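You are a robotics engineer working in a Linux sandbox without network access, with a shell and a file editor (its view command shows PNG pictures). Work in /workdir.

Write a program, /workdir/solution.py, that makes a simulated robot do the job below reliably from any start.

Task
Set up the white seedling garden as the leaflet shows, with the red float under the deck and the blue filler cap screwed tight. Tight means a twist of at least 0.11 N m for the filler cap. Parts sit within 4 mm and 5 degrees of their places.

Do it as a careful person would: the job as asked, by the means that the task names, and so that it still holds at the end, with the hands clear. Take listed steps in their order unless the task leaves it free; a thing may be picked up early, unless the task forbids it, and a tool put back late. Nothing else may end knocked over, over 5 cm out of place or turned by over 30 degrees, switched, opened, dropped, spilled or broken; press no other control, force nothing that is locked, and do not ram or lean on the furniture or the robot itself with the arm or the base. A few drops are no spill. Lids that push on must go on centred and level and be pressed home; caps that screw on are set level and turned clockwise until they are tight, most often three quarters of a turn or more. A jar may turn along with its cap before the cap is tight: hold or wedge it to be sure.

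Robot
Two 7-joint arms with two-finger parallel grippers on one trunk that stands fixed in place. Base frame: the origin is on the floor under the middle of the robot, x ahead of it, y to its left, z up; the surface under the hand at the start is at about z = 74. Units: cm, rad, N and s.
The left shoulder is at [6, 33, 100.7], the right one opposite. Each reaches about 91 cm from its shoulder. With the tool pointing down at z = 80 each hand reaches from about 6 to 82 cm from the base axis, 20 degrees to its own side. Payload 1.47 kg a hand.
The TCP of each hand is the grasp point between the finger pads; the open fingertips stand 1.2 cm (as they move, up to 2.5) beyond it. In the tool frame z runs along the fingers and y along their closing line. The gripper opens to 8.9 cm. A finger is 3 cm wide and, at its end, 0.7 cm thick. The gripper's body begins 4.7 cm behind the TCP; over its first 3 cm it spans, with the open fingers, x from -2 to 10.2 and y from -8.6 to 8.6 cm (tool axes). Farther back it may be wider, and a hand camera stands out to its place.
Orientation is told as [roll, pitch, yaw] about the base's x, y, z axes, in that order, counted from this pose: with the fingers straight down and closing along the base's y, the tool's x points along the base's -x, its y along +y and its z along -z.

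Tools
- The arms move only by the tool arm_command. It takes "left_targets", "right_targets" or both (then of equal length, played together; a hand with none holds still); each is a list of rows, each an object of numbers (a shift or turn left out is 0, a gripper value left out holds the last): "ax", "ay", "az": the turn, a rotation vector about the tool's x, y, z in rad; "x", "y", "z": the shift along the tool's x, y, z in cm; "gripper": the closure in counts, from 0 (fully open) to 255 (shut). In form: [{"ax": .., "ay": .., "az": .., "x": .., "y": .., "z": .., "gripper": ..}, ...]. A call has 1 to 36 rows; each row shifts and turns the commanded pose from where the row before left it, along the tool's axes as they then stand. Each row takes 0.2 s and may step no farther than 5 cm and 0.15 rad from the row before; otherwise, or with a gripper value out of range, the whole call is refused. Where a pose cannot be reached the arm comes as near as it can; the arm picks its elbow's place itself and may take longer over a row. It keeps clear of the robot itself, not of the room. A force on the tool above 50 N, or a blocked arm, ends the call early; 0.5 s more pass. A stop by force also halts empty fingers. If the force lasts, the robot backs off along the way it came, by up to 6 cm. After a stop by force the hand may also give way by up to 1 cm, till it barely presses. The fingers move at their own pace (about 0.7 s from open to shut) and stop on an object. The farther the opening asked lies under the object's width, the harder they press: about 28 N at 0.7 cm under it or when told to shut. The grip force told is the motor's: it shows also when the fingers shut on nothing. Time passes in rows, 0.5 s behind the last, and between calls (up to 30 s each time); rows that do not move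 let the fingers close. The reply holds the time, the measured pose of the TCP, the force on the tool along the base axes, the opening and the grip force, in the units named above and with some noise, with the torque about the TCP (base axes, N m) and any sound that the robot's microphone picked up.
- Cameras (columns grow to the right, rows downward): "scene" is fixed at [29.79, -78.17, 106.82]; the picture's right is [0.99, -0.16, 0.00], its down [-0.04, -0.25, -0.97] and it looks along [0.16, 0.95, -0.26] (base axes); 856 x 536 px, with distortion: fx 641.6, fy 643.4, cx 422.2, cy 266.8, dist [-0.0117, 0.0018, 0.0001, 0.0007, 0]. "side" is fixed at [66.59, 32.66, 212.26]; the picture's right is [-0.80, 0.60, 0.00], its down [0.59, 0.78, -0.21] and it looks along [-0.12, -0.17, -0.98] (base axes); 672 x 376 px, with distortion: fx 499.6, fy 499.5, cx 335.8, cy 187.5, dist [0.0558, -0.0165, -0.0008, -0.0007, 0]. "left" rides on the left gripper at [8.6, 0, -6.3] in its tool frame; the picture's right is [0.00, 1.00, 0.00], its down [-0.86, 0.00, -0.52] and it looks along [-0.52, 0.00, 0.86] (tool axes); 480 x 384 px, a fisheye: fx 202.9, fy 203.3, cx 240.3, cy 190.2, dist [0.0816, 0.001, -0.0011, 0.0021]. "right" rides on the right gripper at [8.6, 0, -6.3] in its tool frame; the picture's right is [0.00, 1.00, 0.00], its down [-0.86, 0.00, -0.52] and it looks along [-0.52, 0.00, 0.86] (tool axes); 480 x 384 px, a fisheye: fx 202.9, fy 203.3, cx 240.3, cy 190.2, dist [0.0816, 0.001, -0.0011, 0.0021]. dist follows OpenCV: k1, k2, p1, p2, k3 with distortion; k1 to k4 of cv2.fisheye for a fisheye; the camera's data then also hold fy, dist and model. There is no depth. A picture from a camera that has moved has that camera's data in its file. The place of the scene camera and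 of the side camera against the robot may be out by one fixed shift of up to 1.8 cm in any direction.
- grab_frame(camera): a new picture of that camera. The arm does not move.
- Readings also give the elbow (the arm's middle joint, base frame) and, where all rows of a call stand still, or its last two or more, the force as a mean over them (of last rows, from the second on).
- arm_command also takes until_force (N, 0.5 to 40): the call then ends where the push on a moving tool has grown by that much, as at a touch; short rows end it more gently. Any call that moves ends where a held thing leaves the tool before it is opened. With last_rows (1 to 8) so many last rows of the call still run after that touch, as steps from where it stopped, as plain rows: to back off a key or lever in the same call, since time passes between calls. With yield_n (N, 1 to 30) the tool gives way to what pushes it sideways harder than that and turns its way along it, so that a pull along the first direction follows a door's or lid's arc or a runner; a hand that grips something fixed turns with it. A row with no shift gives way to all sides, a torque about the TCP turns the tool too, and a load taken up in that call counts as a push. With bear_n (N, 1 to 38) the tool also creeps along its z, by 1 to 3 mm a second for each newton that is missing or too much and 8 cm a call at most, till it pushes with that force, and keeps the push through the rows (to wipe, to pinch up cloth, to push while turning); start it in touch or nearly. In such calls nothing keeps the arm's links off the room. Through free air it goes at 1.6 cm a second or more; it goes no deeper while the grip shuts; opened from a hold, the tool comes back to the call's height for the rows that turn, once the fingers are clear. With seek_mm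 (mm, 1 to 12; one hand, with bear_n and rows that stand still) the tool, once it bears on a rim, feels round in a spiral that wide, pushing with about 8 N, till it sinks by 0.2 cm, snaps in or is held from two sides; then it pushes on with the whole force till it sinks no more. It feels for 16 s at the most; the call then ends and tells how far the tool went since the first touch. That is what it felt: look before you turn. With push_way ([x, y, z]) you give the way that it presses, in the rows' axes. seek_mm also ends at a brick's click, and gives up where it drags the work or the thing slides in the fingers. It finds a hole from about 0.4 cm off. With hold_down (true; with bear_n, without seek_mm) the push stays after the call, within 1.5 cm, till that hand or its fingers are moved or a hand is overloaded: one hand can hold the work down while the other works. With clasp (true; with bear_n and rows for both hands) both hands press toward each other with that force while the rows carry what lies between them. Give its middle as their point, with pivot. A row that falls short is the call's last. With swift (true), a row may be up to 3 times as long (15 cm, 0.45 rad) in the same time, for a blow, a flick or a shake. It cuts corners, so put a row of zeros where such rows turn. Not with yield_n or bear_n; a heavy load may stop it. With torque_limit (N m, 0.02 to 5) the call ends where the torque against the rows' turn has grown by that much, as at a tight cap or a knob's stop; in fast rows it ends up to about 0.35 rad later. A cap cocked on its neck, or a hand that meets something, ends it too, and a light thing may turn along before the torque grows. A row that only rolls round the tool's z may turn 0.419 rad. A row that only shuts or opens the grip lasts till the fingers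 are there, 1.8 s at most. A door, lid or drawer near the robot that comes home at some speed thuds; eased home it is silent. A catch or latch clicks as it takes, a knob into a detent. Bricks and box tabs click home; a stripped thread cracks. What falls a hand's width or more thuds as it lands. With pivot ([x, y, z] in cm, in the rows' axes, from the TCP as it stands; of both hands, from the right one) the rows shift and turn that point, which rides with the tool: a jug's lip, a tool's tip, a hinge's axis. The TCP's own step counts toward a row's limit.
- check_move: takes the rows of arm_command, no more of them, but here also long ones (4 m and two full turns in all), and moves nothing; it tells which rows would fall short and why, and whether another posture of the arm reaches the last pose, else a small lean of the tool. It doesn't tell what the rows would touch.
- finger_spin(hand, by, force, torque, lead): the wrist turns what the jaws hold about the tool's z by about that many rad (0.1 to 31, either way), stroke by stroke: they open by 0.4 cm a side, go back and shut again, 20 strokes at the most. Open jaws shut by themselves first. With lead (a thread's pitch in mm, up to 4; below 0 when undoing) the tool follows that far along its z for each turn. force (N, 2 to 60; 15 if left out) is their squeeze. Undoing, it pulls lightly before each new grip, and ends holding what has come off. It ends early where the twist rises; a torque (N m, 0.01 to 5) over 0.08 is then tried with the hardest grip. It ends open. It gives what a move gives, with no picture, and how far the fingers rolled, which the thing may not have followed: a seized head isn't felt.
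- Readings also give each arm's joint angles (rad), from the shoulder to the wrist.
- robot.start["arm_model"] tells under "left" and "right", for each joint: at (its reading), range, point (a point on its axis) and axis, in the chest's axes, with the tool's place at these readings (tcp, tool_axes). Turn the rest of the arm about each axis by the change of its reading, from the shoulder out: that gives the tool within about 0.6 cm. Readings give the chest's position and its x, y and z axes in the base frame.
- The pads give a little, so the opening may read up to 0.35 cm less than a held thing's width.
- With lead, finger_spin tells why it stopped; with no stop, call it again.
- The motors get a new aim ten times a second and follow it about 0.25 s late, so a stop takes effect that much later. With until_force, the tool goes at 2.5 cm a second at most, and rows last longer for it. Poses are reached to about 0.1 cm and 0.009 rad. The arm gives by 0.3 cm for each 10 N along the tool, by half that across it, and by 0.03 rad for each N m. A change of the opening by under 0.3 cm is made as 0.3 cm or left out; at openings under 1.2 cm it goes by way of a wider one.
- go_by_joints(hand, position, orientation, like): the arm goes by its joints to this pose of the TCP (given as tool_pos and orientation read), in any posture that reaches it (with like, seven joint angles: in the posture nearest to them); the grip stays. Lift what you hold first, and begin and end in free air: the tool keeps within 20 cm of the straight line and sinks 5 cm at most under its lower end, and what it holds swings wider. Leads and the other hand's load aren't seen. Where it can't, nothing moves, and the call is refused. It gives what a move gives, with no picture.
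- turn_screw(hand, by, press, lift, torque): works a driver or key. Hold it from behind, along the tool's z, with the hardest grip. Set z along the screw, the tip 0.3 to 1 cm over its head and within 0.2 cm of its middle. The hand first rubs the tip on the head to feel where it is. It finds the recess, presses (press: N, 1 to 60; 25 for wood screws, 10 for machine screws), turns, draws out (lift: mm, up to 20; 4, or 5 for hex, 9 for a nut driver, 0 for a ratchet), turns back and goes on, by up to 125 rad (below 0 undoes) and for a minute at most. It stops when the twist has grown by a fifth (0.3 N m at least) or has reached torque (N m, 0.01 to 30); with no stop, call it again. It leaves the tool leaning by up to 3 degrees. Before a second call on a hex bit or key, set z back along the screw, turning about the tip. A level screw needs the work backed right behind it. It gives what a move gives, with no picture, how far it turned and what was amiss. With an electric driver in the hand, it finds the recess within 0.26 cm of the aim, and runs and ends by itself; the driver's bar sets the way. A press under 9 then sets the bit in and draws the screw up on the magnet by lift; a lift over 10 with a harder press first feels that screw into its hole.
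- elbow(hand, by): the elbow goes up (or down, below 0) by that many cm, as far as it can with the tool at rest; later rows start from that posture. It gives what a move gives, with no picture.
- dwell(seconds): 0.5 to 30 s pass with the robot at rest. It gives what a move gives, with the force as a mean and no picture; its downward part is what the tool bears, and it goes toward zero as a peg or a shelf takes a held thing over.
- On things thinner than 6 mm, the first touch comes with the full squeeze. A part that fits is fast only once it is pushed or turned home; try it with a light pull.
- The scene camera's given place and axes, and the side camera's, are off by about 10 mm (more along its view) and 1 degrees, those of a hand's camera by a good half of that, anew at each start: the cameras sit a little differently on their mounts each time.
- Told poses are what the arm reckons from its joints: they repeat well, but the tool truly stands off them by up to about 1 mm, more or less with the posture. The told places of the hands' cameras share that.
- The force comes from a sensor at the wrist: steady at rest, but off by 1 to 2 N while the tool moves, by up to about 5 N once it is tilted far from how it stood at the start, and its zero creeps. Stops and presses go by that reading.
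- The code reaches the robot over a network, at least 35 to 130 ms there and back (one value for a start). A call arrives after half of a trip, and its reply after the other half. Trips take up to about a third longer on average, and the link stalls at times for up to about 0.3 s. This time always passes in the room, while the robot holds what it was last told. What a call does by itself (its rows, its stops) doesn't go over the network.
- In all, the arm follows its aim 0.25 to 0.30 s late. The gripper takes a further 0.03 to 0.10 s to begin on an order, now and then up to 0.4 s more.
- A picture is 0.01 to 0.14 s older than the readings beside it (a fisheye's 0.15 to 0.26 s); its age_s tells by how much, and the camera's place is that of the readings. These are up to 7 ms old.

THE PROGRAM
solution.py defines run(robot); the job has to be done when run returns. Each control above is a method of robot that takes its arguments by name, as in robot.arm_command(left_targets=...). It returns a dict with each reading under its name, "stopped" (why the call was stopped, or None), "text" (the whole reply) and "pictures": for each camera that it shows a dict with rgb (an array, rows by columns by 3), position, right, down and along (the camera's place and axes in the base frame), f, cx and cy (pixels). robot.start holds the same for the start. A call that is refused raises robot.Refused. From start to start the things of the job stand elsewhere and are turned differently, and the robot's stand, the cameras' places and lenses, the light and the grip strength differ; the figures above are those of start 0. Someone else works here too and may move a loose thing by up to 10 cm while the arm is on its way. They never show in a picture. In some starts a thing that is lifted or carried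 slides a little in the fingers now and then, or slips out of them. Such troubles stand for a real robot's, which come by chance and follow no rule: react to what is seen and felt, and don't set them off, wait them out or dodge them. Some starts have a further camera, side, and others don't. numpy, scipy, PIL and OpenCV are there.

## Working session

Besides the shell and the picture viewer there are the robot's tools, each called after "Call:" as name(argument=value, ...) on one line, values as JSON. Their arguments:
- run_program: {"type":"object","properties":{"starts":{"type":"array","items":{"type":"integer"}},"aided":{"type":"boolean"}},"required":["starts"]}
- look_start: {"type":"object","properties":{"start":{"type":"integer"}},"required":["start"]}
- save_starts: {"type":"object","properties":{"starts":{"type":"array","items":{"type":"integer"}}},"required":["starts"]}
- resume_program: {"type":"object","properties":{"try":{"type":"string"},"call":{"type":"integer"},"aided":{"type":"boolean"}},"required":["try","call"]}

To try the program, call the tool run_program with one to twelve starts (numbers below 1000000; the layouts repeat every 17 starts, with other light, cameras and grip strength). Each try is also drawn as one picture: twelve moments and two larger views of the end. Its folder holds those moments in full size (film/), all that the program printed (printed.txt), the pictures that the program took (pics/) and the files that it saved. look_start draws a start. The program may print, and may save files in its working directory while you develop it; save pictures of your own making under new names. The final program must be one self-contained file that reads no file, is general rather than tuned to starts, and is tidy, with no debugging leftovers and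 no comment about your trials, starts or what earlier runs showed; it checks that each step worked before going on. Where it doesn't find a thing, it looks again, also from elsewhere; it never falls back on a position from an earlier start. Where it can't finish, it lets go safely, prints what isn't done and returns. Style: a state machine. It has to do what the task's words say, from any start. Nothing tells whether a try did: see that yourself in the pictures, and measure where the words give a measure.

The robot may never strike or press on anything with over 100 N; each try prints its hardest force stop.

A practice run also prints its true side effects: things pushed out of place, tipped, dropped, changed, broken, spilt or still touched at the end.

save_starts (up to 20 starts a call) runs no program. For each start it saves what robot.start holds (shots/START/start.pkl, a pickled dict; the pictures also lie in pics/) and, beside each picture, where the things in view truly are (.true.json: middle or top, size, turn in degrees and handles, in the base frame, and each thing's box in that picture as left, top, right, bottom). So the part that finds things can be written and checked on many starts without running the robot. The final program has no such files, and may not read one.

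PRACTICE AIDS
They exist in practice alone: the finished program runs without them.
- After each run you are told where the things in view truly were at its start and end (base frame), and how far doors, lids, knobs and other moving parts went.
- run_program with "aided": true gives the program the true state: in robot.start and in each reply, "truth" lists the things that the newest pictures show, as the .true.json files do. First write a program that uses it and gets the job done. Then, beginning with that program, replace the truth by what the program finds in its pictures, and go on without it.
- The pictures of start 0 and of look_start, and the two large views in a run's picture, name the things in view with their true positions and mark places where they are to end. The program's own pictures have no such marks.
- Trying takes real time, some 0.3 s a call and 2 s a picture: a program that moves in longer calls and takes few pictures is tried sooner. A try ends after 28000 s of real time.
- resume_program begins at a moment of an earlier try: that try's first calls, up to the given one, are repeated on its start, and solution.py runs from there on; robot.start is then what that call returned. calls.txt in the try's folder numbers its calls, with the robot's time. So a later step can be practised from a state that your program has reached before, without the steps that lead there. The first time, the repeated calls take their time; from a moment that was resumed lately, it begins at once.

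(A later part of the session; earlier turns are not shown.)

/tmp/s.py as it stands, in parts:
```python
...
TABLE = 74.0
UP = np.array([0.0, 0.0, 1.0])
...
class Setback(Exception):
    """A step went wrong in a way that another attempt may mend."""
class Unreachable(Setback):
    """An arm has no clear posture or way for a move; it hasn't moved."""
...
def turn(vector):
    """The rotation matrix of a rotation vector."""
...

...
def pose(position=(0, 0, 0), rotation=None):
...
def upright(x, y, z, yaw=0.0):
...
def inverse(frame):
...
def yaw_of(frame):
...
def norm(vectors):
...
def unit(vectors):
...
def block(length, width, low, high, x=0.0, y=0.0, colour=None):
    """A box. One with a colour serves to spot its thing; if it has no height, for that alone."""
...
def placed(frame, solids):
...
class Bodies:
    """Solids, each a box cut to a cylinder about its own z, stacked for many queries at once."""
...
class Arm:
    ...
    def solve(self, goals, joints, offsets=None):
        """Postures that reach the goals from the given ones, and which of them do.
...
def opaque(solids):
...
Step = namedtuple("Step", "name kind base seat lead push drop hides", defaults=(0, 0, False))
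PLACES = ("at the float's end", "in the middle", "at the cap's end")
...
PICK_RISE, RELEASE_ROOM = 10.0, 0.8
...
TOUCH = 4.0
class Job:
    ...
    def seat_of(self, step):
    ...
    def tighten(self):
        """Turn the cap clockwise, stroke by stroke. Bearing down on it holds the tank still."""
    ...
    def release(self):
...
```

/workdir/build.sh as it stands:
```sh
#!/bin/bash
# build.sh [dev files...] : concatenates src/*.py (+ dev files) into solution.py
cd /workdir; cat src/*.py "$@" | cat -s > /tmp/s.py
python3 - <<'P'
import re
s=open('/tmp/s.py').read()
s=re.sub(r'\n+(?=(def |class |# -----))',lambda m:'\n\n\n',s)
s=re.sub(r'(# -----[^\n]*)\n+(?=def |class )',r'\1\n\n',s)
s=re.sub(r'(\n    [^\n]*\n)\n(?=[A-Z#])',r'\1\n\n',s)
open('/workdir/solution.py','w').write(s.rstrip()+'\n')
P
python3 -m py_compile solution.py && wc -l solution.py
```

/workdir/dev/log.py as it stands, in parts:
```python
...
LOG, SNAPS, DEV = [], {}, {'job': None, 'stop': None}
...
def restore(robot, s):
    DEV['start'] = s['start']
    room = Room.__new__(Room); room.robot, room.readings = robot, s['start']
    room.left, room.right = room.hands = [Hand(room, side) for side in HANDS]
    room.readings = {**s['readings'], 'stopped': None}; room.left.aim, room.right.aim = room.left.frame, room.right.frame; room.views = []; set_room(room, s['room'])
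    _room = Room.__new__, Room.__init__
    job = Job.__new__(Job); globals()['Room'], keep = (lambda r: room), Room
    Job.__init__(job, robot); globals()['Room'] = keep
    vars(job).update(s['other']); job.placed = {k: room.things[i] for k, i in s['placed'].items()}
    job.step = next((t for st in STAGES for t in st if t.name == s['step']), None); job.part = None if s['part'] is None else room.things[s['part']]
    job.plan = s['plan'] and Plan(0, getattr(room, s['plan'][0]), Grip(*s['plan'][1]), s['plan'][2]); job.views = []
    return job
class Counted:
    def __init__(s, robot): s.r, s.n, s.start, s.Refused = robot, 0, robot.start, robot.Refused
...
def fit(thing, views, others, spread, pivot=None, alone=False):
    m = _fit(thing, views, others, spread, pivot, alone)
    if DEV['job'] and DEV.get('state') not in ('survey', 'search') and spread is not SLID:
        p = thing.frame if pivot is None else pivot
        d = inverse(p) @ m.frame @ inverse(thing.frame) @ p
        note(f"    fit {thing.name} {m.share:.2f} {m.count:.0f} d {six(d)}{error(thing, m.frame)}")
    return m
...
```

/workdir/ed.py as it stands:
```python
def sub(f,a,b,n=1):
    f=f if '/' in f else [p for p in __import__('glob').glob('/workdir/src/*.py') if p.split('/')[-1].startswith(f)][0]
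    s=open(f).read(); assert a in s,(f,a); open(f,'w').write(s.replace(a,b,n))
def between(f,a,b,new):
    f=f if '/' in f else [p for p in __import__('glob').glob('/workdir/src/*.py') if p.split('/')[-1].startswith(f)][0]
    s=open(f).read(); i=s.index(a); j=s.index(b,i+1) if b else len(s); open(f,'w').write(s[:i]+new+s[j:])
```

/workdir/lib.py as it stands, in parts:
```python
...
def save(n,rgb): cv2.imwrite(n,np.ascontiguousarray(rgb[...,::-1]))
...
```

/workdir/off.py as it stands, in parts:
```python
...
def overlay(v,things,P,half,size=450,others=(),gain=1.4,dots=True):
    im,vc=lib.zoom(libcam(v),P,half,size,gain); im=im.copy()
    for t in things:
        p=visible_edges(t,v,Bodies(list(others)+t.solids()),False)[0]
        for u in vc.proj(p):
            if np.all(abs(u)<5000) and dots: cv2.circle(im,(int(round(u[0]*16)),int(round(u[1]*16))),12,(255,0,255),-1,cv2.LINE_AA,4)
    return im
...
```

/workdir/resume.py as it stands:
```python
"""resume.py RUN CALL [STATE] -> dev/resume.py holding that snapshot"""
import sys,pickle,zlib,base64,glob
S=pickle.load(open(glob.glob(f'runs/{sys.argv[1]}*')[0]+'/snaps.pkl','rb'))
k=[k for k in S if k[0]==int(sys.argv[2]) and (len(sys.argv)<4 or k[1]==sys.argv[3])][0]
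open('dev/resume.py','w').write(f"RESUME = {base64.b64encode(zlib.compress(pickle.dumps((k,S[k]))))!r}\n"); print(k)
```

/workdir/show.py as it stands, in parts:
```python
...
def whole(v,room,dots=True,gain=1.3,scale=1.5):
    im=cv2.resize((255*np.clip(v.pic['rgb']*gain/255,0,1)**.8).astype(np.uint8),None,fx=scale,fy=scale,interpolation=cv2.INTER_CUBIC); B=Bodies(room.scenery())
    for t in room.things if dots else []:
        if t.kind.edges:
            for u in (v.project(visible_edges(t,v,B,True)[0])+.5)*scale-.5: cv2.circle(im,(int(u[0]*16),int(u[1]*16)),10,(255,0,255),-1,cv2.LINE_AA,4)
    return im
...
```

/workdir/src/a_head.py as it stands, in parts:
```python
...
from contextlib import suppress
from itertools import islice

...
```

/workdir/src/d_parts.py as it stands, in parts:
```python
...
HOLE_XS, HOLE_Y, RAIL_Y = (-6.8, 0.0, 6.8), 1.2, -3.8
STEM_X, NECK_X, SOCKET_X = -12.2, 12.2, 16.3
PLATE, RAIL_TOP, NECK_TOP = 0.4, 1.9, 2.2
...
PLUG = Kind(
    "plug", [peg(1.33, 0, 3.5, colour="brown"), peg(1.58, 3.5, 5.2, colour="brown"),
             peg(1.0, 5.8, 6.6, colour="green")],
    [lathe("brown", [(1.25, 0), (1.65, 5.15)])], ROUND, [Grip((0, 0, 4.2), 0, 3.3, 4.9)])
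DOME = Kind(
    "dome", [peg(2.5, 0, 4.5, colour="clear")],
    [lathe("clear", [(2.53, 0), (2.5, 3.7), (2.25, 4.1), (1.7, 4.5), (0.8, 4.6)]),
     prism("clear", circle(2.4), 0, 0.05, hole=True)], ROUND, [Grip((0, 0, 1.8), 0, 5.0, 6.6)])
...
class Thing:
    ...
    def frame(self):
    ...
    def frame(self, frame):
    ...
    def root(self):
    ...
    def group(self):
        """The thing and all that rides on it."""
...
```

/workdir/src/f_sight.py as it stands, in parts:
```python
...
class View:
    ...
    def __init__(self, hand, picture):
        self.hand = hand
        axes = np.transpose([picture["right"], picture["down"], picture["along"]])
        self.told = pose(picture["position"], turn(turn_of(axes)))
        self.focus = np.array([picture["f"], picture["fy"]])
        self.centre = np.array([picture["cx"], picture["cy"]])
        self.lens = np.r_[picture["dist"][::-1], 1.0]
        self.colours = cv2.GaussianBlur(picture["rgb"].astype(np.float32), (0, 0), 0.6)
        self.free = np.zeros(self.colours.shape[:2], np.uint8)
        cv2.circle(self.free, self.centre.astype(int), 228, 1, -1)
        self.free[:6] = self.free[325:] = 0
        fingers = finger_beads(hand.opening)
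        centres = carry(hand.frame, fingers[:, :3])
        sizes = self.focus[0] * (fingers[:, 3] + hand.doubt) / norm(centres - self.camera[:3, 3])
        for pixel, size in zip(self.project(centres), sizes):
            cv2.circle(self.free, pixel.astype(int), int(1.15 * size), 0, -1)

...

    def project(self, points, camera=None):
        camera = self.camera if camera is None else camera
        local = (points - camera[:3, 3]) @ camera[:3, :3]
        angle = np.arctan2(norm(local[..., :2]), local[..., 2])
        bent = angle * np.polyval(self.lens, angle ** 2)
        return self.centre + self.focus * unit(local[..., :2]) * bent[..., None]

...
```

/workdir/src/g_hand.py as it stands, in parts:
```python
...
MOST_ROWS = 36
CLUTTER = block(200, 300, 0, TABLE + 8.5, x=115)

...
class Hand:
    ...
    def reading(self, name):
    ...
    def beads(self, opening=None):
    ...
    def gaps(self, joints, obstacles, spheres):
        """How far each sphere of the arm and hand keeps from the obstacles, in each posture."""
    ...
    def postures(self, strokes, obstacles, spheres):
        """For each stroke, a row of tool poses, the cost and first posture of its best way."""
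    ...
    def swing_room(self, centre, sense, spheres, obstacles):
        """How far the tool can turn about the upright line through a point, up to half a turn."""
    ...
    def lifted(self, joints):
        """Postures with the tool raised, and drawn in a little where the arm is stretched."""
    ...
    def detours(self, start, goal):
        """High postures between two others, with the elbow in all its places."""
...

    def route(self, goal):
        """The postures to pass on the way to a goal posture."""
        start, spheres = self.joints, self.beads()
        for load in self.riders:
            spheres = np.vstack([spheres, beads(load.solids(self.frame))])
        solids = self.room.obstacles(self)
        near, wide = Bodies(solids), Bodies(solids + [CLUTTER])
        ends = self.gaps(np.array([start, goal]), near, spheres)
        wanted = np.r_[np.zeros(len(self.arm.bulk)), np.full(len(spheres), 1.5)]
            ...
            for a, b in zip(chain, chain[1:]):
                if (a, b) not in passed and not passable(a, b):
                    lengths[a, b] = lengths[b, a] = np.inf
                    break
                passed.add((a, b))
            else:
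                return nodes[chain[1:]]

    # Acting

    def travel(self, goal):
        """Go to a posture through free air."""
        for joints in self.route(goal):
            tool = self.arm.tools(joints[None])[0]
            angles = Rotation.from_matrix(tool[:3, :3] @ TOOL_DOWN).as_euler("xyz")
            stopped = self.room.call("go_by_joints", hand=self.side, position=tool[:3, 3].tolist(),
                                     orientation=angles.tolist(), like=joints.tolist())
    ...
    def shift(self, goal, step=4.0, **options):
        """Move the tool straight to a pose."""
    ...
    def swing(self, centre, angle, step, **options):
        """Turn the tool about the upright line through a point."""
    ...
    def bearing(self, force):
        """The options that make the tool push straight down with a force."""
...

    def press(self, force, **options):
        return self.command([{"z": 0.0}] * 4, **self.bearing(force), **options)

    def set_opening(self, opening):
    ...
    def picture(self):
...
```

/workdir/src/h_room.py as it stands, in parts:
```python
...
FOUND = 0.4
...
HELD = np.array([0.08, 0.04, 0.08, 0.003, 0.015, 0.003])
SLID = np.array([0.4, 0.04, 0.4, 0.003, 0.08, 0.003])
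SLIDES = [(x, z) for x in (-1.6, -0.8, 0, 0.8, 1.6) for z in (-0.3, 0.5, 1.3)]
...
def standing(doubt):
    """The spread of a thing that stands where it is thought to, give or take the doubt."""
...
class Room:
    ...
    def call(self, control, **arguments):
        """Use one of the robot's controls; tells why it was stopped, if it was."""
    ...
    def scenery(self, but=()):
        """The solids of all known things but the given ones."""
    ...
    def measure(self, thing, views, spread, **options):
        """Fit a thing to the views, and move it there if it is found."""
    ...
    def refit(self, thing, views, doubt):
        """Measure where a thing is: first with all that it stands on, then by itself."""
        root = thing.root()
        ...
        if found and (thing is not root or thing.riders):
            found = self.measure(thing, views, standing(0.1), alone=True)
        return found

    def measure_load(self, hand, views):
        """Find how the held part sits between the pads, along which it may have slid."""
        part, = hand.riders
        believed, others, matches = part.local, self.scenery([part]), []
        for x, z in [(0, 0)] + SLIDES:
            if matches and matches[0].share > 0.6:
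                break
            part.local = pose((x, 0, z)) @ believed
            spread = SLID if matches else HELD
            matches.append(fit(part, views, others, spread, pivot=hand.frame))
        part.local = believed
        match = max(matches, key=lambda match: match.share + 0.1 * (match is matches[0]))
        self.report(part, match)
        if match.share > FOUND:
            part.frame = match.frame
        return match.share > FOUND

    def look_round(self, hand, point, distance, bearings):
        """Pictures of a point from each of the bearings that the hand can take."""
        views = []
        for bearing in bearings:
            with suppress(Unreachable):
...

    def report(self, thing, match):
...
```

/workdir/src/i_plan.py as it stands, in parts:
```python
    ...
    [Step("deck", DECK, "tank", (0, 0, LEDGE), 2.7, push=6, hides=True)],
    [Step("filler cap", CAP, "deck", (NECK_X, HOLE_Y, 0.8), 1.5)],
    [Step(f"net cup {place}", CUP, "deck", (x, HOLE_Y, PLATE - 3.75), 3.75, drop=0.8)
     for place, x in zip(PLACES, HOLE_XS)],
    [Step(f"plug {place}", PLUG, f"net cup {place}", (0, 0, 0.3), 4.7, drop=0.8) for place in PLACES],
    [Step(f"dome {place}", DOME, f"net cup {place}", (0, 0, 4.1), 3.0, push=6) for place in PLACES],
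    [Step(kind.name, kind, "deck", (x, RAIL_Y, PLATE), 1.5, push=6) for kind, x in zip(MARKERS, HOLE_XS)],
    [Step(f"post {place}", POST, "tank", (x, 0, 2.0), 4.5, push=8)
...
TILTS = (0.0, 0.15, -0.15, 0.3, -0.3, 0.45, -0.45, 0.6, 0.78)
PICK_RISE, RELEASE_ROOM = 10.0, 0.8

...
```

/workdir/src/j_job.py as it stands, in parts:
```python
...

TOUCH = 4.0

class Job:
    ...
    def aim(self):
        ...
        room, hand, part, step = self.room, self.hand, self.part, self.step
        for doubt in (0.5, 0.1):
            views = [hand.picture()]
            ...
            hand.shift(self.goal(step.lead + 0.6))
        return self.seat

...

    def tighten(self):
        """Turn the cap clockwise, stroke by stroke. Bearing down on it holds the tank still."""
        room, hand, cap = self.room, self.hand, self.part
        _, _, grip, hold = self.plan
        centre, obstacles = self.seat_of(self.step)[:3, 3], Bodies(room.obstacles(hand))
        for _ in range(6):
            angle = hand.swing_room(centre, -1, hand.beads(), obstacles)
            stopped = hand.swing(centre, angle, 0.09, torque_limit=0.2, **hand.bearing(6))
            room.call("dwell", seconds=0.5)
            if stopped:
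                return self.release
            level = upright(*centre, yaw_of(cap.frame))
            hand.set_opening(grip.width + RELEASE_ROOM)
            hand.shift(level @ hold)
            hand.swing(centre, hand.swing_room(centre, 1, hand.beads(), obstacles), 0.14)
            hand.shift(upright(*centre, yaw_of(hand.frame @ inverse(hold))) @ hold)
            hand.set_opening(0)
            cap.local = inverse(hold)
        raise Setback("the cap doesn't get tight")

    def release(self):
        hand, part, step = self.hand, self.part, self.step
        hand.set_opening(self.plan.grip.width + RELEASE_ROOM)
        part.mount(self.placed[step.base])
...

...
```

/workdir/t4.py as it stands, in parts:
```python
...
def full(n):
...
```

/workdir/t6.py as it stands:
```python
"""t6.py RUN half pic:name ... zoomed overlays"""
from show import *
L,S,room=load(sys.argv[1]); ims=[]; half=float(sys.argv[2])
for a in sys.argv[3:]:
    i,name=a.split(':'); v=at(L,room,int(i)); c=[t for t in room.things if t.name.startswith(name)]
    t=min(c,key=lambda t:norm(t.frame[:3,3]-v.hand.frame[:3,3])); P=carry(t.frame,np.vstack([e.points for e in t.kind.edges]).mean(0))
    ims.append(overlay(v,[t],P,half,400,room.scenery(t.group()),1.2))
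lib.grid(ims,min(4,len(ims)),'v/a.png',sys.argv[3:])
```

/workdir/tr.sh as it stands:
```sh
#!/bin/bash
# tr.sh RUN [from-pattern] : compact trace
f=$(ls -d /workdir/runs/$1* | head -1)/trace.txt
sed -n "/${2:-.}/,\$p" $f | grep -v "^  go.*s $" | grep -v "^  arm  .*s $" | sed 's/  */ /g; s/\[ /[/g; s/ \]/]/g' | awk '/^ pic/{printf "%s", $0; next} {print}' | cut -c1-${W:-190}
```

Call:
resume_program(try="012_start60", call=111, aided=true)

```text
start 60: the program ran to its end; ended at 537 s after 257 calls; force stops 0; side effects: none; picture: runs/016_start60/film.png
truly, at the start (base frame, cm): garden tank middle [56.8, -7.5, 77.5], turned -93.0 degrees; level float middle [30.8, -29.3, 78.1], turned 46.0 degrees; garden deck middle [34.5, -10.0, 75.1], turned -90.0 degrees; net cup middle [28.7, 16.0, 76.5], turned -47.0 degrees; seedling plug middle [32.5, 23.6, 76.6], turned -145.0 degrees; clear dome middle [47.9, 22.6, 76.3], turned -111.0 degrees; kale marker middle [49.0, -37.7, 77.5], turned -90.0 degrees; net cup middle [45.5, 14.0, 76.5], turned -90.0 degrees; seedling plug middle [37.1, 14.1, 76.6], turned -168.0 degrees; clear dome middle [47.8, 39.3, 76.3], turned -32.0 degrees; basil marker middle [54.0, -37.8, 77.5], turned -90.0 degrees; net cup middle [73.6, 33.3, 76.5], turned -16.0 degrees; seedling plug middle [55.4, 36.3, 76.6], turned -73.0 degrees; clear dome middle [58.0, 17.2, 76.3], turned 90.0 degrees; chard marker middle [44.0, -37.7, 77.5], turned -90.0 degrees; lamp post middle [60.6, -35.1, 83.5], turned -90.0 degrees
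truly, at the end (base frame, cm): garden tank middle [57.0, -7.5, 77.5], turned -93.0 degrees; level float middle [58.7, 4.5, 78.7], turned 103.0 degrees; garden deck middle [57.0, -7.5, 81.1], turned -93.0 degrees; net cup middle [58.3, -7.6, 79.2], turned 15.0 degrees; seedling plug middle [58.2, -7.6, 79.7], turned -175.0 degrees; clear dome middle [47.9, 22.6, 76.3], turned -111.0 degrees; kale marker middle [49.0, -37.7, 77.5], turned -90.0 degrees; net cup middle [58.6, -0.8, 79.2], turned -93.0 degrees; seedling plug middle [58.6, -0.8, 79.7], turned 173.0 degrees; clear dome middle [32.2, 28.9, 76.9], turned 51.0 degrees; basil marker middle [54.0, -37.8, 77.5], turned -90.0 degrees; net cup middle [58.0, -14.4, 79.2], turned -152.0 degrees; seedling plug middle [58.1, -14.4, 79.7], turned -180.0 degrees; clear dome middle [58.0, 17.2, 76.3], turned 90.0 degrees; chard marker middle [44.0, -37.7, 77.5], turned -90.0 degrees; lamp post middle [60.6, -35.1, 83.5], turned -90.0 degrees
Setback: the left arm was stopped: stopped (left hand): the held thing left the tool; the commanded pose is now the measured one
```

```bash
cd /workdir; grep -A200 "AIM" runs/016_start60/trace.txt | grep -B200 -m1 "CHOOSE" | grep "^X\|fit\|^\[" | sed 's/  */ /g' | cut -c1-130; echo; grep "SLID\| e \|^\[.*\(APPR\|CHOO\)" runs/016_start60/trace.txt | grep -v "fit tank\|fit deck" | sed 's/  */ /g; s/ d \[[^]]*\]//' | cut -c1-100 | tail -62; tail -5 runs/016_start60/trace.txt | cut -c1-250
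```

```text
[124] AIM t=176
 fit cap 0.94 27 d [-0.06 0.06 -0.03 -0.05 -0.27 -0. ]
 fit tank 0.83 154 d [-0.03 -0.07 -0.02 -0.04 0.14 0.03] e [ 0.1 -0. 0.1]
 fit deck 0.84 74 d [ 0.02 0.05 -0.07 -0. 0.03 -0.08] e [ 0.1 -0.1 0. ]
 fit cap 0.98 30 d [-0.01 0.01 0.05 -0.01 0.15 -0. ]
 fit tank 0.87 129 d [-0.02 -0.01 -0.04 -0.05 0.05 -0.06] e [ 0.1 -0. 0.1]
 fit deck 0.71 45 d [-0.01 0. -0. -0. 0.01 0.05] e [ 0.1 -0.1 -0. ]
[130] SEAT t=181
X 1.00 z 84.45 Tz 0.02 F [-4.9 -2.2 6.3] False
X 2.00 z 84.40 Tz 0.02 F [-5.4 -0.9 4.7] False
X 3.01 z 84.33 Tz 0.02 F [-4.8 -0.4 5.1] False
X regrip
X 4.01 z 83.77 Tz 0.02 F [-2.8 -0.9 5.9] False
X 5.01 z 83.73 Tz 0.01 F [-1. 0.4 5.9] False
X 6.01 z 83.68 Tz 0.02 F [-3.2 1.2 7.5] False
X regrip
X 7.00 z 83.83 Tz 0.02 F [-1.2 -0.6 5.6] False
X 7.51 z 83.80 Tz 0.02 F [-3.1 -0.3 5.8] False
X regrip
X 8.50 z 83.93 Tz 0.03 F [-2.7 0.9 6.8] False
X 9.50 z 83.85 Tz 0.03 F [-2.8 1.1 6.2] False
X 10.51 z 83.80 Tz 0.03 F [-1.8 2.3 6. ] False
X regrip
X regrip
X 11.51 z 83.85 Tz 0.02 F [-2.1 0.9 6.8] False
X 12.34 z 83.80 Tz -0.1 F [ 0.4 -0.3 -0.3] True
 fit tank 0.87 152 d [ 0.09 0.07 0.03 0.17 -0.11 0.36] e [0.1 0. 0.1]
 fit deck 0.72 20 d [-0.01 -0.01 0.03 0.01 0. 0.13] e [0.1 0.1 0.1]
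X 12.47 z 83.79 Tz 0.19 F [-3.9 -1.7 7.1] False
 fit tank 0.90 165 d [ 0.03 -0.02 0.05 0.1 -0.04 -0.03] e [ 0.1 -0. 0.1]
 fit deck 0.84 23 d [ 0.03 0. 0.01 0. 0. -0.08] e [0.1 0. 0.1]
X 12.61 z 83.77 Tz 0.46 F [-1.3 -0.1 4.8] False
 fit tank 0.87 177 d [-0.01 0. -0. 0.08 -0.03 0.08] e [ 0.1 -0. 0.1]
 fit deck 0.76 26 d [ 0.05 -0.01 -0.02 0.02 0.03 -0.02] e [ 0. -0.1 0.1]
X 12.77 z 83.72 Tz 0.35 F [-2.5 -0.1 6.6] False
 fit tank 0.84 192 d [ 0. -0. 0.02 0.03 -0.05 0.13] e [-0. -0. 0.2]
 fit deck 0.62 19 d [ 0.02 0. -0.01 0. -0. -0.06] e [ 0. -0.1 0.1]
X 12.90 z 83.69 Tz 0.57 F [-1.7 0.9 5. ] False
 fit tank 0.81 234 d [ 0. -0.03 -0.01 -0.04 -0.06 -0.09] e [-0. -0. 0.2]
 fit deck 0.64 50 d [-0.01 0.02 -0.01 0.02 -0.05 -0.13] e [ 0.1 -0.2 0.1]
X 13.06 z 83.64 Tz 0.42 F [-3. -0.2 5.6] False
 fit tank 0.74 252 d [ 0.03 -0.01 0.03 -0.01 -0. -0.08] e [ 0. -0. 0.2]
 fit deck 0.61 74 d [-0.02 0.07 0.01 0.04 -0.02 0.14] e [ 0.1 -0.1 0.1]
[204] RELEASE t=316 off [ -0.06 -0.16 -0.34 -0.26 -0.02 135.62]
[206] CHECK t=319
 fit tank 0.75 366 d [-0.02 -0.01 0.02 -0.15 -0.14 0.01] e [-0. -0.1 0.2]
 fit deck 0.73 107 d [-0.03 0.01 -0. 0.03 0.02 -0.04] e [ 0.1 -0.1 0.1]
 fit cap 0.92 44 d [ 0.08 -0.15 0.18 0.48 0.01 -0.01]
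[208] CHOOSE t=320 off [ -0.02 -0.02 -0.17 -0.05 0.55 135.61]

[111] CHOOSE t=158 off [0. 0. 0. 0. 0. 0.]
[111] APPROACH t=158 filler cap [ 35.43 -40.76] right cost 0.7 tilt 0.00
[208] CHOOSE t=320 off [ -0.02 -0.02 -0.17 -0.05 0.55 135.61]
[208] APPROACH t=320 net cup at the cap's end [73.32 33.07] left cost 1.6 tilt 0.15
 fit net cup 0.84 61 e [ 0.1 -0.1 -0. ]
 fit net cup 0.85 123 e [ 0.1 -0. -0. ]
 fit net cup 0.67 31 e [ 0. -0. -0.1]
 fit net cup 0.49 23 e [ 0. -0. -0.1]
 fit net cup 0.68 45 e [ 0.1 -0.1 -0. ]
[234] CHOOSE t=357 off [ 0.03 0.11 -0.03 0.61 -0.1 -135.09]
[234] APPROACH t=357 net cup in the middle [28.76 15.92] left cost 1.4 tilt 0.15
 fit net cup 0.84 62 e [ 0.1 -0. -0. ]
 fit net cup 0.75 114 e [ 0. 0. -0.1]
 fit net cup 0.63 33 e [-0. -0. -0.1]
 fit net cup 0.67 35 e [-0.1 -0.1 -0.1]
 fit net cup 0.66 26 e [ 0.2 -0. -0.1]
[259] CHOOSE t=391 off [ -0.06 0.17 -0.21 -0.5 -0.05 -59.68]
[259] APPROACH t=391 net cup at the float's end [45.51 13.93] left cost 0.7 tilt 0.00
 fit net cup 0.84 64 e [ 0.1 -0. -0. ]
 fit net cup 0.82 124 e [ 0.1 -0. -0. ]
 fit net cup 0.65 32 e [-0. 0. -0.1]
 fit net cup 0.59 29 e [-0. -0.1 -0.1]
 fit net cup 0.63 27 e [ 0.2 -0.1 -0.1]
[284] CHOOSE t=424 off [ 0.02 0.15 -0.23 -0.34 -0.19 -59.86]
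[284] APPROACH t=424 plug at the cap's end [55.47 36.32] left cost 1.0 tilt 0.15
 fit plug 0.79 52 e [ 0.1 -0. -0. ]
 fit plug 0.85 106 e [ 0.1 -0.1 -0. ]
 fit plug 0.72 27 e [-0. -0.1 0.1]
 fit net cup 0.72 35 e [ 0.1 -0. 0.1]
 fit plug 0.78 30 e [ 0.1 -0.1 0. ]
 fit net cup 0.67 32 e [ 0.1 -0.1 0.1]
 fit net cup 0.56 37 e [ 0.1 -0.1 0.1]
 fit plug 0.44 13 e [ 0. -0.1 0.2]
[308] CHOOSE t=456 off [-0.01 0.06 0.15 -0.17 -0.04 44.76]
[308] APPROACH t=456 plug in the middle [32.53 23.6 ] left cost 1.1 tilt 0.00
 fit plug 0.83 52 e [ 0.1 -0. -0. ]
 fit plug 0.84 101 e [0.1 0. 0. ]
 fit plug 0.71 26 e [ 0.1 -0.1 0.1]
 fit net cup 0.65 23 e [ 0.2 -0. 0. ]
 fit plug 0.77 29 e [0. 0. 0.]
 fit net cup 0.59 20 e [ 0.1 -0. -0. ]
 fit net cup 0.52 22 e [ 0.2 -0. -0.1]
 fit plug 0.67 13 e [ 0.2 -0.1 -0.3]
[331] CHOOSE t=487 off [ 0.1 0. -0.02 -0.1 -0.08 -29.93]
[331] APPROACH t=487 plug at the float's end [37.16 14.08] left cost 0.7 tilt 0.00
 fit plug 0.81 50 e [ 0.2 -0. 0. ]
 fit plug 0.85 102 e [0.2 0. 0. ]
 fit plug 0.74 28 e [ 0. -0. 0.]
 fit net cup 0.59 20 e [ 0.2 -0. -0.1]
 fit plug 0.81 30 e [ 0.1 -0.1 -0. ]
 fit net cup 0.66 20 e [ 0.1 -0.1 -0.1]
 fit net cup 0.45 20 e [ 0.2 -0.1 -0.1]
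 fit plug 0.67 13 e [ 0.1 -0.1 -0.4]
[355] CHOOSE t=518 off [ 0.09 -0.06 -0.12 -0.2 -0.13 -30.15]
[355] APPROACH t=518 dome at the cap's end [47.62 39.19] left cost 0.9 tilt 0.15
 fit dome 0.79 77 e [-0.1 0.1 0. ]
 fit dome 0.67 132 e [-0.1 0.1 0.1]
[366] CARRY t=534
  go left [47.88 39.14 92.4 ] q [ 1.6   0.22 -1.75  2.19  0.11  1.08  2.14] dq 0.05 dp 0.06 w 4.75 1.5s 
  go left [ 58.07 -14.15  91.24] q [ 1.3   0.3  -1.29  1.93  0.16  1.15  1.61] dq 1.73 dp 44.46 w 0.0 1.8s stopped (left hand): the held thing left the tool; the commanded pose is now the measured one
     ! [('heard', 'thud')]
cpu 17.538232071
```

```bash
cd /workdir
tail -4 runs/016_start60/calls.txt | cut -c1-400; grep -n '!' runs/016_start60/trace.txt | head; W=200 ./tr.sh 016 '^\[355\]' | grep -v fit; python3 -c "
from PIL import Image; import glob
f=sorted(glob.glob('runs/016_start60/film/*'))[-1]; print(f, Image.open(f).size, Image.open('runs/016_start60/film.png').size)
im=Image.open('runs/016_start60/film.png'); w,h=im.size; im.crop((0,int(h*.6),w,h)).save('v/a.png')"
```

```text
365 532.4 s arm_command
366 534.0 s arm_command
367 535.5 s go_by_joints
368 537.3 s go_by_joints
371:     ! [('heard', 'thud')]
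[355] CHOOSE t=518 off [0.09 -0.06 -0.12 -0.2 -0.13 -30.15]
[355] APPROACH t=518 dome at the cap's end [47.62 39.19] left cost 0.9 tilt 0.15
[359] GRASP t=524
 arm {'until_force': 5} [47.85,39.16,78.32] m[-0.01 -0.06 0.03] F [-0.4,0.0,0.6] T [-0.04,-0.1,0.02] w 6.65 g 0.1 el 23.09 3.4s 
[366] CARRY t=534
 go left [58.07 -14.15 91.24] q [1.3 0.3 -1.29 1.93 0.16 1.15 1.61] dq 1.73 dp 44.46 w 0.0 1.8s stopped (left hand): the held thing left the tool; the commanded pose is now the measured one
 ! [('heard', 'thud')]
cpu 17.538232071
runs/016_start60/film/11_537s.png (640, 400) (1280, 1000)
```

View /workdir/v/a.png

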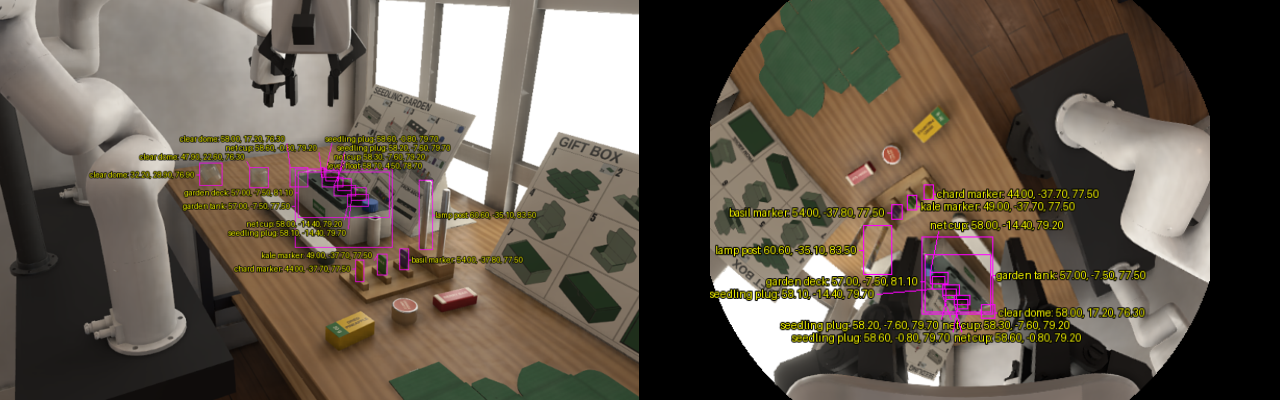

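```bash
cd /workdir; python3 - <<'E'
from ed import *
between('g','    def route(self, goal):','    # Acting','''    def leg(self, start, goal):
        """Postures from one to another; with a load they keep it level and on a straight line."""
        ends = self.arm.tools(np.array([start, goal]))
        count = int(norm((ends[1] - ends[0])[:3, 3]) / 12 + np.abs(goal - start)[:6].max()) + 1
        shares = np.linspace(0, 1, 1 + (count if self.riders else 1))[:, None]
        joints = start + shares * (goal - start)
        if len(joints) > 2:
            tools, wanted = self.arm.tools(joints), ends[0] + shares[..., None] * (ends[1] - ends[0])
            for tool, between in zip(tools, wanted):
                upward = tool[:3, :3] @ unit(between[2, :3])
                tool[:] = pose(between[:3, 3], turn(np.cross(upward, UP)) @ tool[:3, :3])
            solved, good = self.arm.solve(tools[1:-1], joints[1:-1])
            joints[1:-1][good] = solved[good]
        return joints

    def sweep(self, postures):
        """The postures that the arm passes; None if the tool would stray or sag on the way."""
        passed = []
        for start, goal in zip(postures, postures[1:]):
            shares = np.linspace(0, 1, 4 + int(np.abs(goal - start) @ JOINT_REACH / 0.04))[:, None]
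            passed.append(start + shares * (goal - start))
            path = self.arm.tools(passed[-1])[:, :3, 3]
            if (norm(path - path[0] - shares * (path[-1] - path[0])).max() > 15
                    or path[:, 2].min() < min(path[0, 2], path[-1, 2]) - 3.5):
                return None
        return np.vstack(passed)

    def route(self, goal):
        """The postures to stop at on the way to a goal posture."""
        start, spheres = self.joints, self.beads()
        for load in self.riders:
            spheres = np.vstack([spheres, beads(load.solids(self.frame))])
        solids = self.room.obstacles(self)
        near, wide = Bodies(solids), Bodies(solids + [CLUTTER])
        ends = self.gaps(np.array([start, goal]), near, spheres)
        wanted = np.r_[np.zeros(len(self.arm.bulk)), np.full(len(spheres), 1.2)]
        sides = [[start] + self.lifted(start), [goal] + self.lifted(goal), self.detours(start, goal)]
        nodes = np.vstack(sides)
        side = np.repeat([0, 1, 2], [len(postures) for postures in sides])
        spans = np.abs(nodes[:, None] - nodes) @ JOINT_REACH
        places = self.arm.tools(nodes)[:, :3, 3]
        lengths, last, legs = spans + 0.3, len(sides[0]), {}

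        def passable(a, b):
            legs[a, b] = self.leg(nodes[a], nodes[b])
            joints = self.sweep(legs[a, b])
            short = norm((places[a] - places[b])[:2]) < 4 and spans[a, b] < 0.3
            local = short or side[a] == side[b] < 2
            allowed = np.min([wanted] + [ends[k] - 0.3 for k in {side[a], side[b]} - {2}
                                         if local or {a, b} & {0, last}], axis=0)
            return joints is not None and (self.gaps(joints, near if local else wide, spheres) > allowed).all()

        while True:
            _, before = dijkstra(lengths, indices=last, return_predecessors=True)
            chain = [0]
            while chain[-1] not in (last, -9999):
                chain.append(before[chain[-1]])
            if chain[-1] != last:
                raise Unreachable(f"the {self.side} arm has no clear way")
            for a, b in zip(chain, chain[1:]):
                if (a, b) not in legs and not passable(a, b):
                    lengths[a, b] = lengths[b, a] = np.inf
                    break
            else:
                return np.vstack([legs[pair][1:] for pair in zip(chain, chain[1:])])

''')
sub('g','CLUTTER = block(200, 300, 0, TABLE + 8.5, x=115)','JOINT_REACH = np.array([1, 1, 1, 1, 0.5, 0.5, 0.2])\nCLUTTER = block(200, 300, 0, TABLE + 7.2, x=115)')
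sub('i','PICK_RISE, RELEASE_ROOM = 10.0, 0.8','PICK_RISE, RELEASE_ROOM = 9.0, 0.8')
sub('i','(NECK_X, HOLE_Y, 0.8), 1.5)','(NECK_X, HOLE_Y, 0.65), 1.6)')
sub('g','''    def press(self''','''    def twist(self, centre):
        """The mean torque on the tool about the upright line through a point."""
        self.room.call("dwell", seconds=0.5)
        lever = (self.frame[:3, 3] - centre) / 100
        return (self.reading("torque") + np.cross(lever, self.reading("wrist_force")))[2]

    def press(self''')
between('j','    def tighten(self):','    def release(self):','''    def tighten(self):
        """Turn the cap clockwise, stroke by stroke, bearing down so that the tank stays put."""
        room, hand, cap = self.room, self.hand, self.part
        _, _, grip, hold = self.plan
        centre = self.seat_of(self.step)[:3, 3] + 0.15 * UP
        obstacles = Bodies(room.obstacles(hand, cap.root().group() + self.placed["tank"].group()))
        for _ in range(24):
            slack = hand.twist(centre)
            angle = hand.swing_room(centre, -1, hand.beads(), obstacles) + 0.45
            if angle < 0 and hand.swing(centre, angle, 0.09, torque_limit=0.15, **hand.bearing(6)):
                for _ in range(8):
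                    hand.swing(centre, -0.06, 0.03, **hand.bearing(6))
                    if hand.twist(centre) - slack > TIGHT:
                        return self.release
            hand.set_opening(grip.width + RELEASE_ROOM)
            hand.shift(upright(*centre, yaw_of(cap.frame)) @ hold)
            hand.swing(centre, hand.swing_room(centre, 1, hand.beads(), obstacles), 0.14)
            hand.shift(upright(*centre, yaw_of(cap.frame)) @ hold)
            hand.set_opening(0)
            cap.local = inverse(hold)
        raise Setback("the cap doesn't get tight")

''')
sub('j','TOUCH = 4.0','TOUCH, TIGHT = 4.0, 0.2')
E
python3 resume.py 016 355 choose; ./build.sh dev/log.py dev/resume.py
```

```text
(355, 'choose')
1595 solution.py
```

Call:
resume_program(try="016_start60", call=355, aided=true)

```text
start 60: the program ran to its end; ended at 585 s after 50 calls; force stops 0; side effects: garden dome0 is still touched; picture: runs/017_start60/film.png
truly, at the start (base frame, cm): garden tank middle [56.8, -7.5, 77.5], turned -93.0 degrees; level float middle [30.8, -29.3, 78.1], turned 46.0 degrees; garden deck middle [34.5, -10.0, 75.1], turned -90.0 degrees; net cup middle [28.7, 16.0, 76.5], turned -47.0 degrees; seedling plug middle [32.5, 23.6, 76.6], turned -145.0 degrees; clear dome middle [47.9, 22.6, 76.3], turned -111.0 degrees; kale marker middle [49.0, -37.7, 77.5], turned -90.0 degrees; net cup middle [45.5, 14.0, 76.5], turned -90.0 degrees; seedling plug middle [37.1, 14.1, 76.6], turned -168.0 degrees; clear dome middle [47.8, 39.3, 76.3], turned -32.0 degrees; basil marker middle [54.0, -37.8, 77.5], turned -90.0 degrees; net cup middle [73.6, 33.3, 76.5], turned -16.0 degrees; seedling plug middle [55.4, 36.3, 76.6], turned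 -73.0 degrees; clear dome middle [58.0, 17.2, 76.3], turned 90.0 degrees; chard marker middle [44.0, -37.7, 77.5], turned -90.0 degrees; lamp post middle [60.6, -35.1, 83.5], turned -90.0 degrees
truly, at the end (base frame, cm): garden tank middle [57.0, -7.5, 77.5], turned -93.0 degrees; level float middle [58.7, 4.5, 78.7], turned 103.0 degrees; garden deck middle [57.0, -7.5, 81.1], turned -93.0 degrees; net cup middle [58.3, -7.6, 79.2], turned 15.0 degrees; seedling plug middle [58.3, -7.6, 79.7], turned -175.0 degrees; clear dome middle [58.4, -7.7, 86.6], turned -160.0 degrees; kale marker middle [49.0, -37.7, 77.5], turned -90.0 degrees; net cup middle [58.6, -0.8, 79.2], turned -106.0 degrees; seedling plug middle [58.7, -0.8, 79.7], turned 173.0 degrees; clear dome middle [57.9, -14.3, 83.1], turned 156.0 degrees; basil marker middle [54.0, -37.8, 77.5], turned -90.0 degrees; net cup middle [58.0, -14.3, 79.2], turned -152.0 degrees; seedling plug middle [57.9, -14.3, 79.7], turned -170.0 degrees; clear dome middle [58.0, 17.2, 76.3], turned 90.0 degrees; chard marker middle [44.0, -37.7, 77.5], turned -90.0 degrees; lamp post middle [60.6, -35.1, 83.5], turned -90.0 degrees
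Setback: the tank isn't where it was
```

```bash
cd /workdir; W=170 ./tr.sh 017 | grep -v "fit tank"; python3 t6.py 017 6 2:dome 3:dome 4:dome 7:dome
```

```text
[355] CHOOSE t=518 off [0.09 -0.06 -0.12 -0.2 -0.13 -30.15]
[355] APPROACH t=518 dome at the cap's end [47.62 39.19] left cost 0.9 tilt 0.15
 pic 0 fit dome 0.80 79 d [0.14 0.22 0.02 -0.01 0.01 0.03] e [-0. 0.1 0.]
[359] GRASP t=526
 arm {'until_force': 5} [47.9,39.2,78.29] m[0.04 -0.03 0.] F [-0.4,0.2,0.6] T [-0.06,-0.09,0.01] w 6.65 g 0.0 el 23.21 3.4s 
 pic 1 fit dome 0.66 131 d [0.01 0.01 0.05 -0.01 0.01 0.] e [-0. 0.1 0.1]
[366] CARRY t=536
[373] AIM t=545
 pic 2 fit dome 0.55 43 d [-0.01 -0.02 0.01 0.03 0.11 0.] e [0.1 -0.1 0.1]
 fit net cup 0.48 32 d [-0.01 0.07 -0.01 -0.06 -0.03 -0.07] e [0.1 -0.1 0.2]
 pic 3 fit dome 0.49 39 d [0.02 -0. -0.01 0. 0.37 0.] e [0.1 -0.2 0.2]
 SLID [0.02 -0. 0.99 0.01 -9.02 0.] e [-0. -0. -0.9]
 fit net cup 0.48 28 d [-0.02 0.04 -0. -0.02 -0.01 -0.02] e [0.1 -0.1 0.2]
[379] SEAT t=551
 arm {'until_force': 4.0} [57.81,-14.15,86.46] m[0.01 -0.11 1.77] F [-0.8,0.4,0.6] T [-0.03,-0.08,0.02] w 4.88 g 27.4 el 18.2 4.8s stopped in row 21): the force on the to
 arm {'bear_n': 6} [57.83,-14.19,86.32] m[0.02 -0.04 -0.14] F [-0.4,-0.9,4.6] T [0.04,-0.05,0.03] w 4.88 g 26.9 el 18.21 1.4s 
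[381] RELEASE t=557 off [-0.14 0.07 0.06 0.03 0.08 0.13]
[383] CHECK t=560
 fit net cup 0.15 8 d [0. 0.03 0. 0. 0.01 0.02] e [0.2 -0.2 0.3]
 fit dome 0.62 42 d [0.2 -0.1 0.07 -0.62 -0.27 -0.3] e [0.3 -0.1 -0.1]
[385] CHOOSE t=561 off [0.07 -0.03 -0.18 -0.65 -0.2 -0.27]
[385] APPROACH t=561 dome in the middle [47.74 22.33] left cost 0.1 tilt 0.00
 pic 5 fit dome 0.67 67 d [0.34 0.14 0.02 -0. -0.01 -0.06] e [0.2 -0.1 0.]
[389] GRASP t=566
 arm {'until_force': 5} [48.14,22.42,78.02] m[0.06 -0.05 -0.07] F [-0.4,-0.2,0.4] T [0.0,-0.08,0.01] w 6.55 g 0.0 el 29.89 3.4s 
 pic 6 fit dome 0.65 132 d [0.01 0.06 0.03 -0.02 0. -0.] e [0.2 -0.1 0.1]
[396] CARRY t=575
[400] AIM t=581
 pic 7 fit dome 0.64 52 d [0.02 -0.04 -0.04 0.03 0.56 0.] e [0.1 -0.1 0.1]
 fit net cup 0.51 20 d [0.16 -0.01 -0.05 -0.09 -0.05 -0.17] e [0.1 -0.1 -0.]
 pic 8 fit dome 0.61 50 d [0.03 -0.01 0.01 0. 0.41 0.] e [0.1 -0.1 0.1]
 fit net cup 0.31 10 d [0.04 -0. -0.01 -0.02 -0.01 -0.04] e [0.1 -0.1 -0.1]
cpu 3.6668117030000005
```

View /workdir/v/a.png

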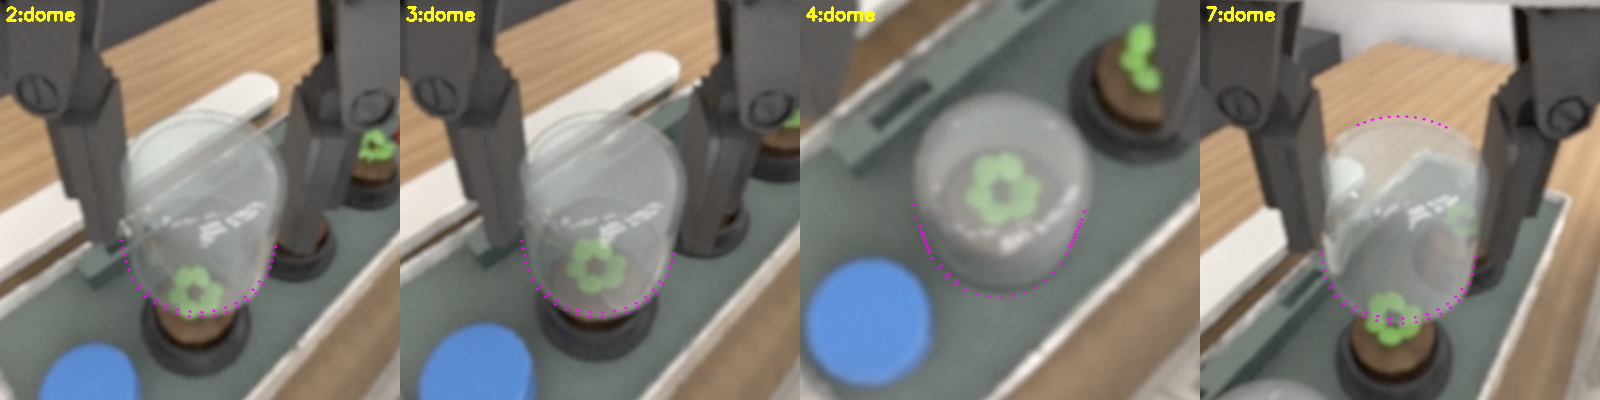

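```bash
cd /workdir; python3 - <<'E'
from ed import *
between('h','    def measure_load(self','    def look_round(','''    def measure_load(self, hand, views):
        """Find how the held part sits between the pads, along which it may have slid.

        The views ride with the hand, so that only the part's edges agree in all of them.
        """
        part, = hand.riders
        views = [view.carried() for view in views]
        believed, matches = part.local, [fit(part, views, [], HELD, pivot=hand.frame)]
        for x, z in SLIDES if matches[0].share < 0.7 else ():
            part.local = pose((x, 0, z)) @ believed
            matches.append(fit(part, views, [], SLID, pivot=hand.frame))
        part.local = believed
        match = max(matches, key=lambda match: match.share + 0.2 * (match is matches[0]))
        self.report(part, match)
        if match.share > FOUND:
            part.frame = match.frame
        return match.share > FOUND

''')
sub('f','''        self.hand = hand
        axes''','''        self.hand, self.tool = hand, hand.frame
        axes''')
sub('f','''    def project(self''','''    def carried(self):
        """The same picture as if it had been taken from where the hand is now."""
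        view = copy(self)
        view.told = self.hand.frame @ inverse(self.tool) @ self.told
        return view

    def project(self''')
sub('a','from itertools','from copy import copy\nfrom itertools')
between('i','    [Step(f"plug {place}"','    [Step(kind.name','''    [Step(f"plug {place}", PLUG, "deck", (x, HOLE_Y, PLATE - 3.35), 4.6, drop=0.7)
     for place, x in zip(PLACES, HOLE_XS)],
    [Step(f"dome {place}", DOME, "deck", (x, HOLE_Y, PLATE + 0.35), 3.0, push=6)
     for place, x in zip(PLACES, HOLE_XS)],
''')
between('j','        for doubt in (0.5, 0.1):','        return self.seat','''        views = []
        for doubt in (0.5, 0.1):
            views.append(hand.picture())
            if not room.measure_load(hand, views):
                raise Setback(f"the {part.name} isn't in the hand")
            if not step.hides and not room.refit(self.placed[step.base], views[-1:], doubt):
                raise Setback("the tank isn't where it was")
            hand.shift(self.goal(step.lead + 0.6), until_force=TOUCH)
''')
sub('h','''            found = self.measure(thing, views, standing(0.1), alone=True)''','''            self.measure(thing, views, standing(0.1), alone=True)''')
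sub('dev/log.py',"and spread is not SLID:","and spread is not SLID and not DEV.get('quiet'):")
sub('t6.py',"room.scenery(t.group())","[]") if 0 else None
s=open('off.py').read().replace("Bodies(list(others)+t.solids())","opaque(list(others)+t.solids())"); open('off.py','w').write(s)
s=open('show.py').read().replace("B=Bodies(room.scenery())","B=opaque(room.scenery())"); open('show.py','w').write(s)
E
python3 resume.py 017 385 choose; ./build.sh dev/log.py dev/resume.py
```

```text
(385, 'choose')
1606 solution.py
```

Call:
resume_program(try="017_start60", call=385, aided=true)

```text
start 60: the program ran to its end; ended at 850 s after 226 calls; force stops 0; side effects: none; picture: runs/018_start60/film.png
truly, at the start (base frame, cm): garden tank middle [56.8, -7.5, 77.5], turned -93.0 degrees; level float middle [30.8, -29.3, 78.1], turned 46.0 degrees; garden deck middle [34.5, -10.0, 75.1], turned -90.0 degrees; net cup middle [28.7, 16.0, 76.5], turned -47.0 degrees; seedling plug middle [32.5, 23.6, 76.6], turned -145.0 degrees; clear dome middle [47.9, 22.6, 76.3], turned -111.0 degrees; kale marker middle [49.0, -37.7, 77.5], turned -90.0 degrees; net cup middle [45.5, 14.0, 76.5], turned -90.0 degrees; seedling plug middle [37.1, 14.1, 76.6], turned -168.0 degrees; clear dome middle [47.8, 39.3, 76.3], turned -32.0 degrees; basil marker middle [54.0, -37.8, 77.5], turned -90.0 degrees; net cup middle [73.6, 33.3, 76.5], turned -16.0 degrees; seedling plug middle [55.4, 36.3, 76.6], turned -73.0 degrees; clear dome middle [58.0, 17.2, 76.3], turned 90.0 degrees; chard marker middle [44.0, -37.7, 77.5], turned -90.0 degrees; lamp post middle [60.6, -35.1, 83.5], turned -90.0 degrees
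truly, at the end (base frame, cm): garden tank middle [57.0, -7.5, 77.5], turned -93.0 degrees; level float middle [58.7, 4.5, 78.7], turned 103.0 degrees; garden deck middle [57.0, -7.5, 81.1], turned -93.0 degrees; net cup middle [58.3, -7.6, 79.2], turned 15.0 degrees; seedling plug middle [58.3, -7.6, 79.7], turned -175.0 degrees; clear dome middle [58.3, -7.6, 83.1], turned -159.0 degrees; kale marker middle [48.9, 1.0, 74.1], turned 84.0 degrees; net cup middle [58.6, -0.8, 79.2], turned -106.0 degrees; seedling plug middle [58.7, -0.8, 79.7], turned 173.0 degrees; clear dome middle [57.9, -14.2, 83.1], turned 156.0 degrees; basil marker middle [53.7, -7.4, 84.2], turned -92.0 degrees; net cup middle [58.0, -14.3, 79.2], turned -152.0 degrees; seedling plug middle [57.9, -14.3, 79.7], turned -170.0 degrees; clear dome middle [58.6, -0.8, 83.1], turned 72.0 degrees; chard marker middle [47.8, -12.1, 74.1], turned 65.0 degrees; lamp post middle [56.2, -23.8, 85.5], turned -78.0 degrees
```

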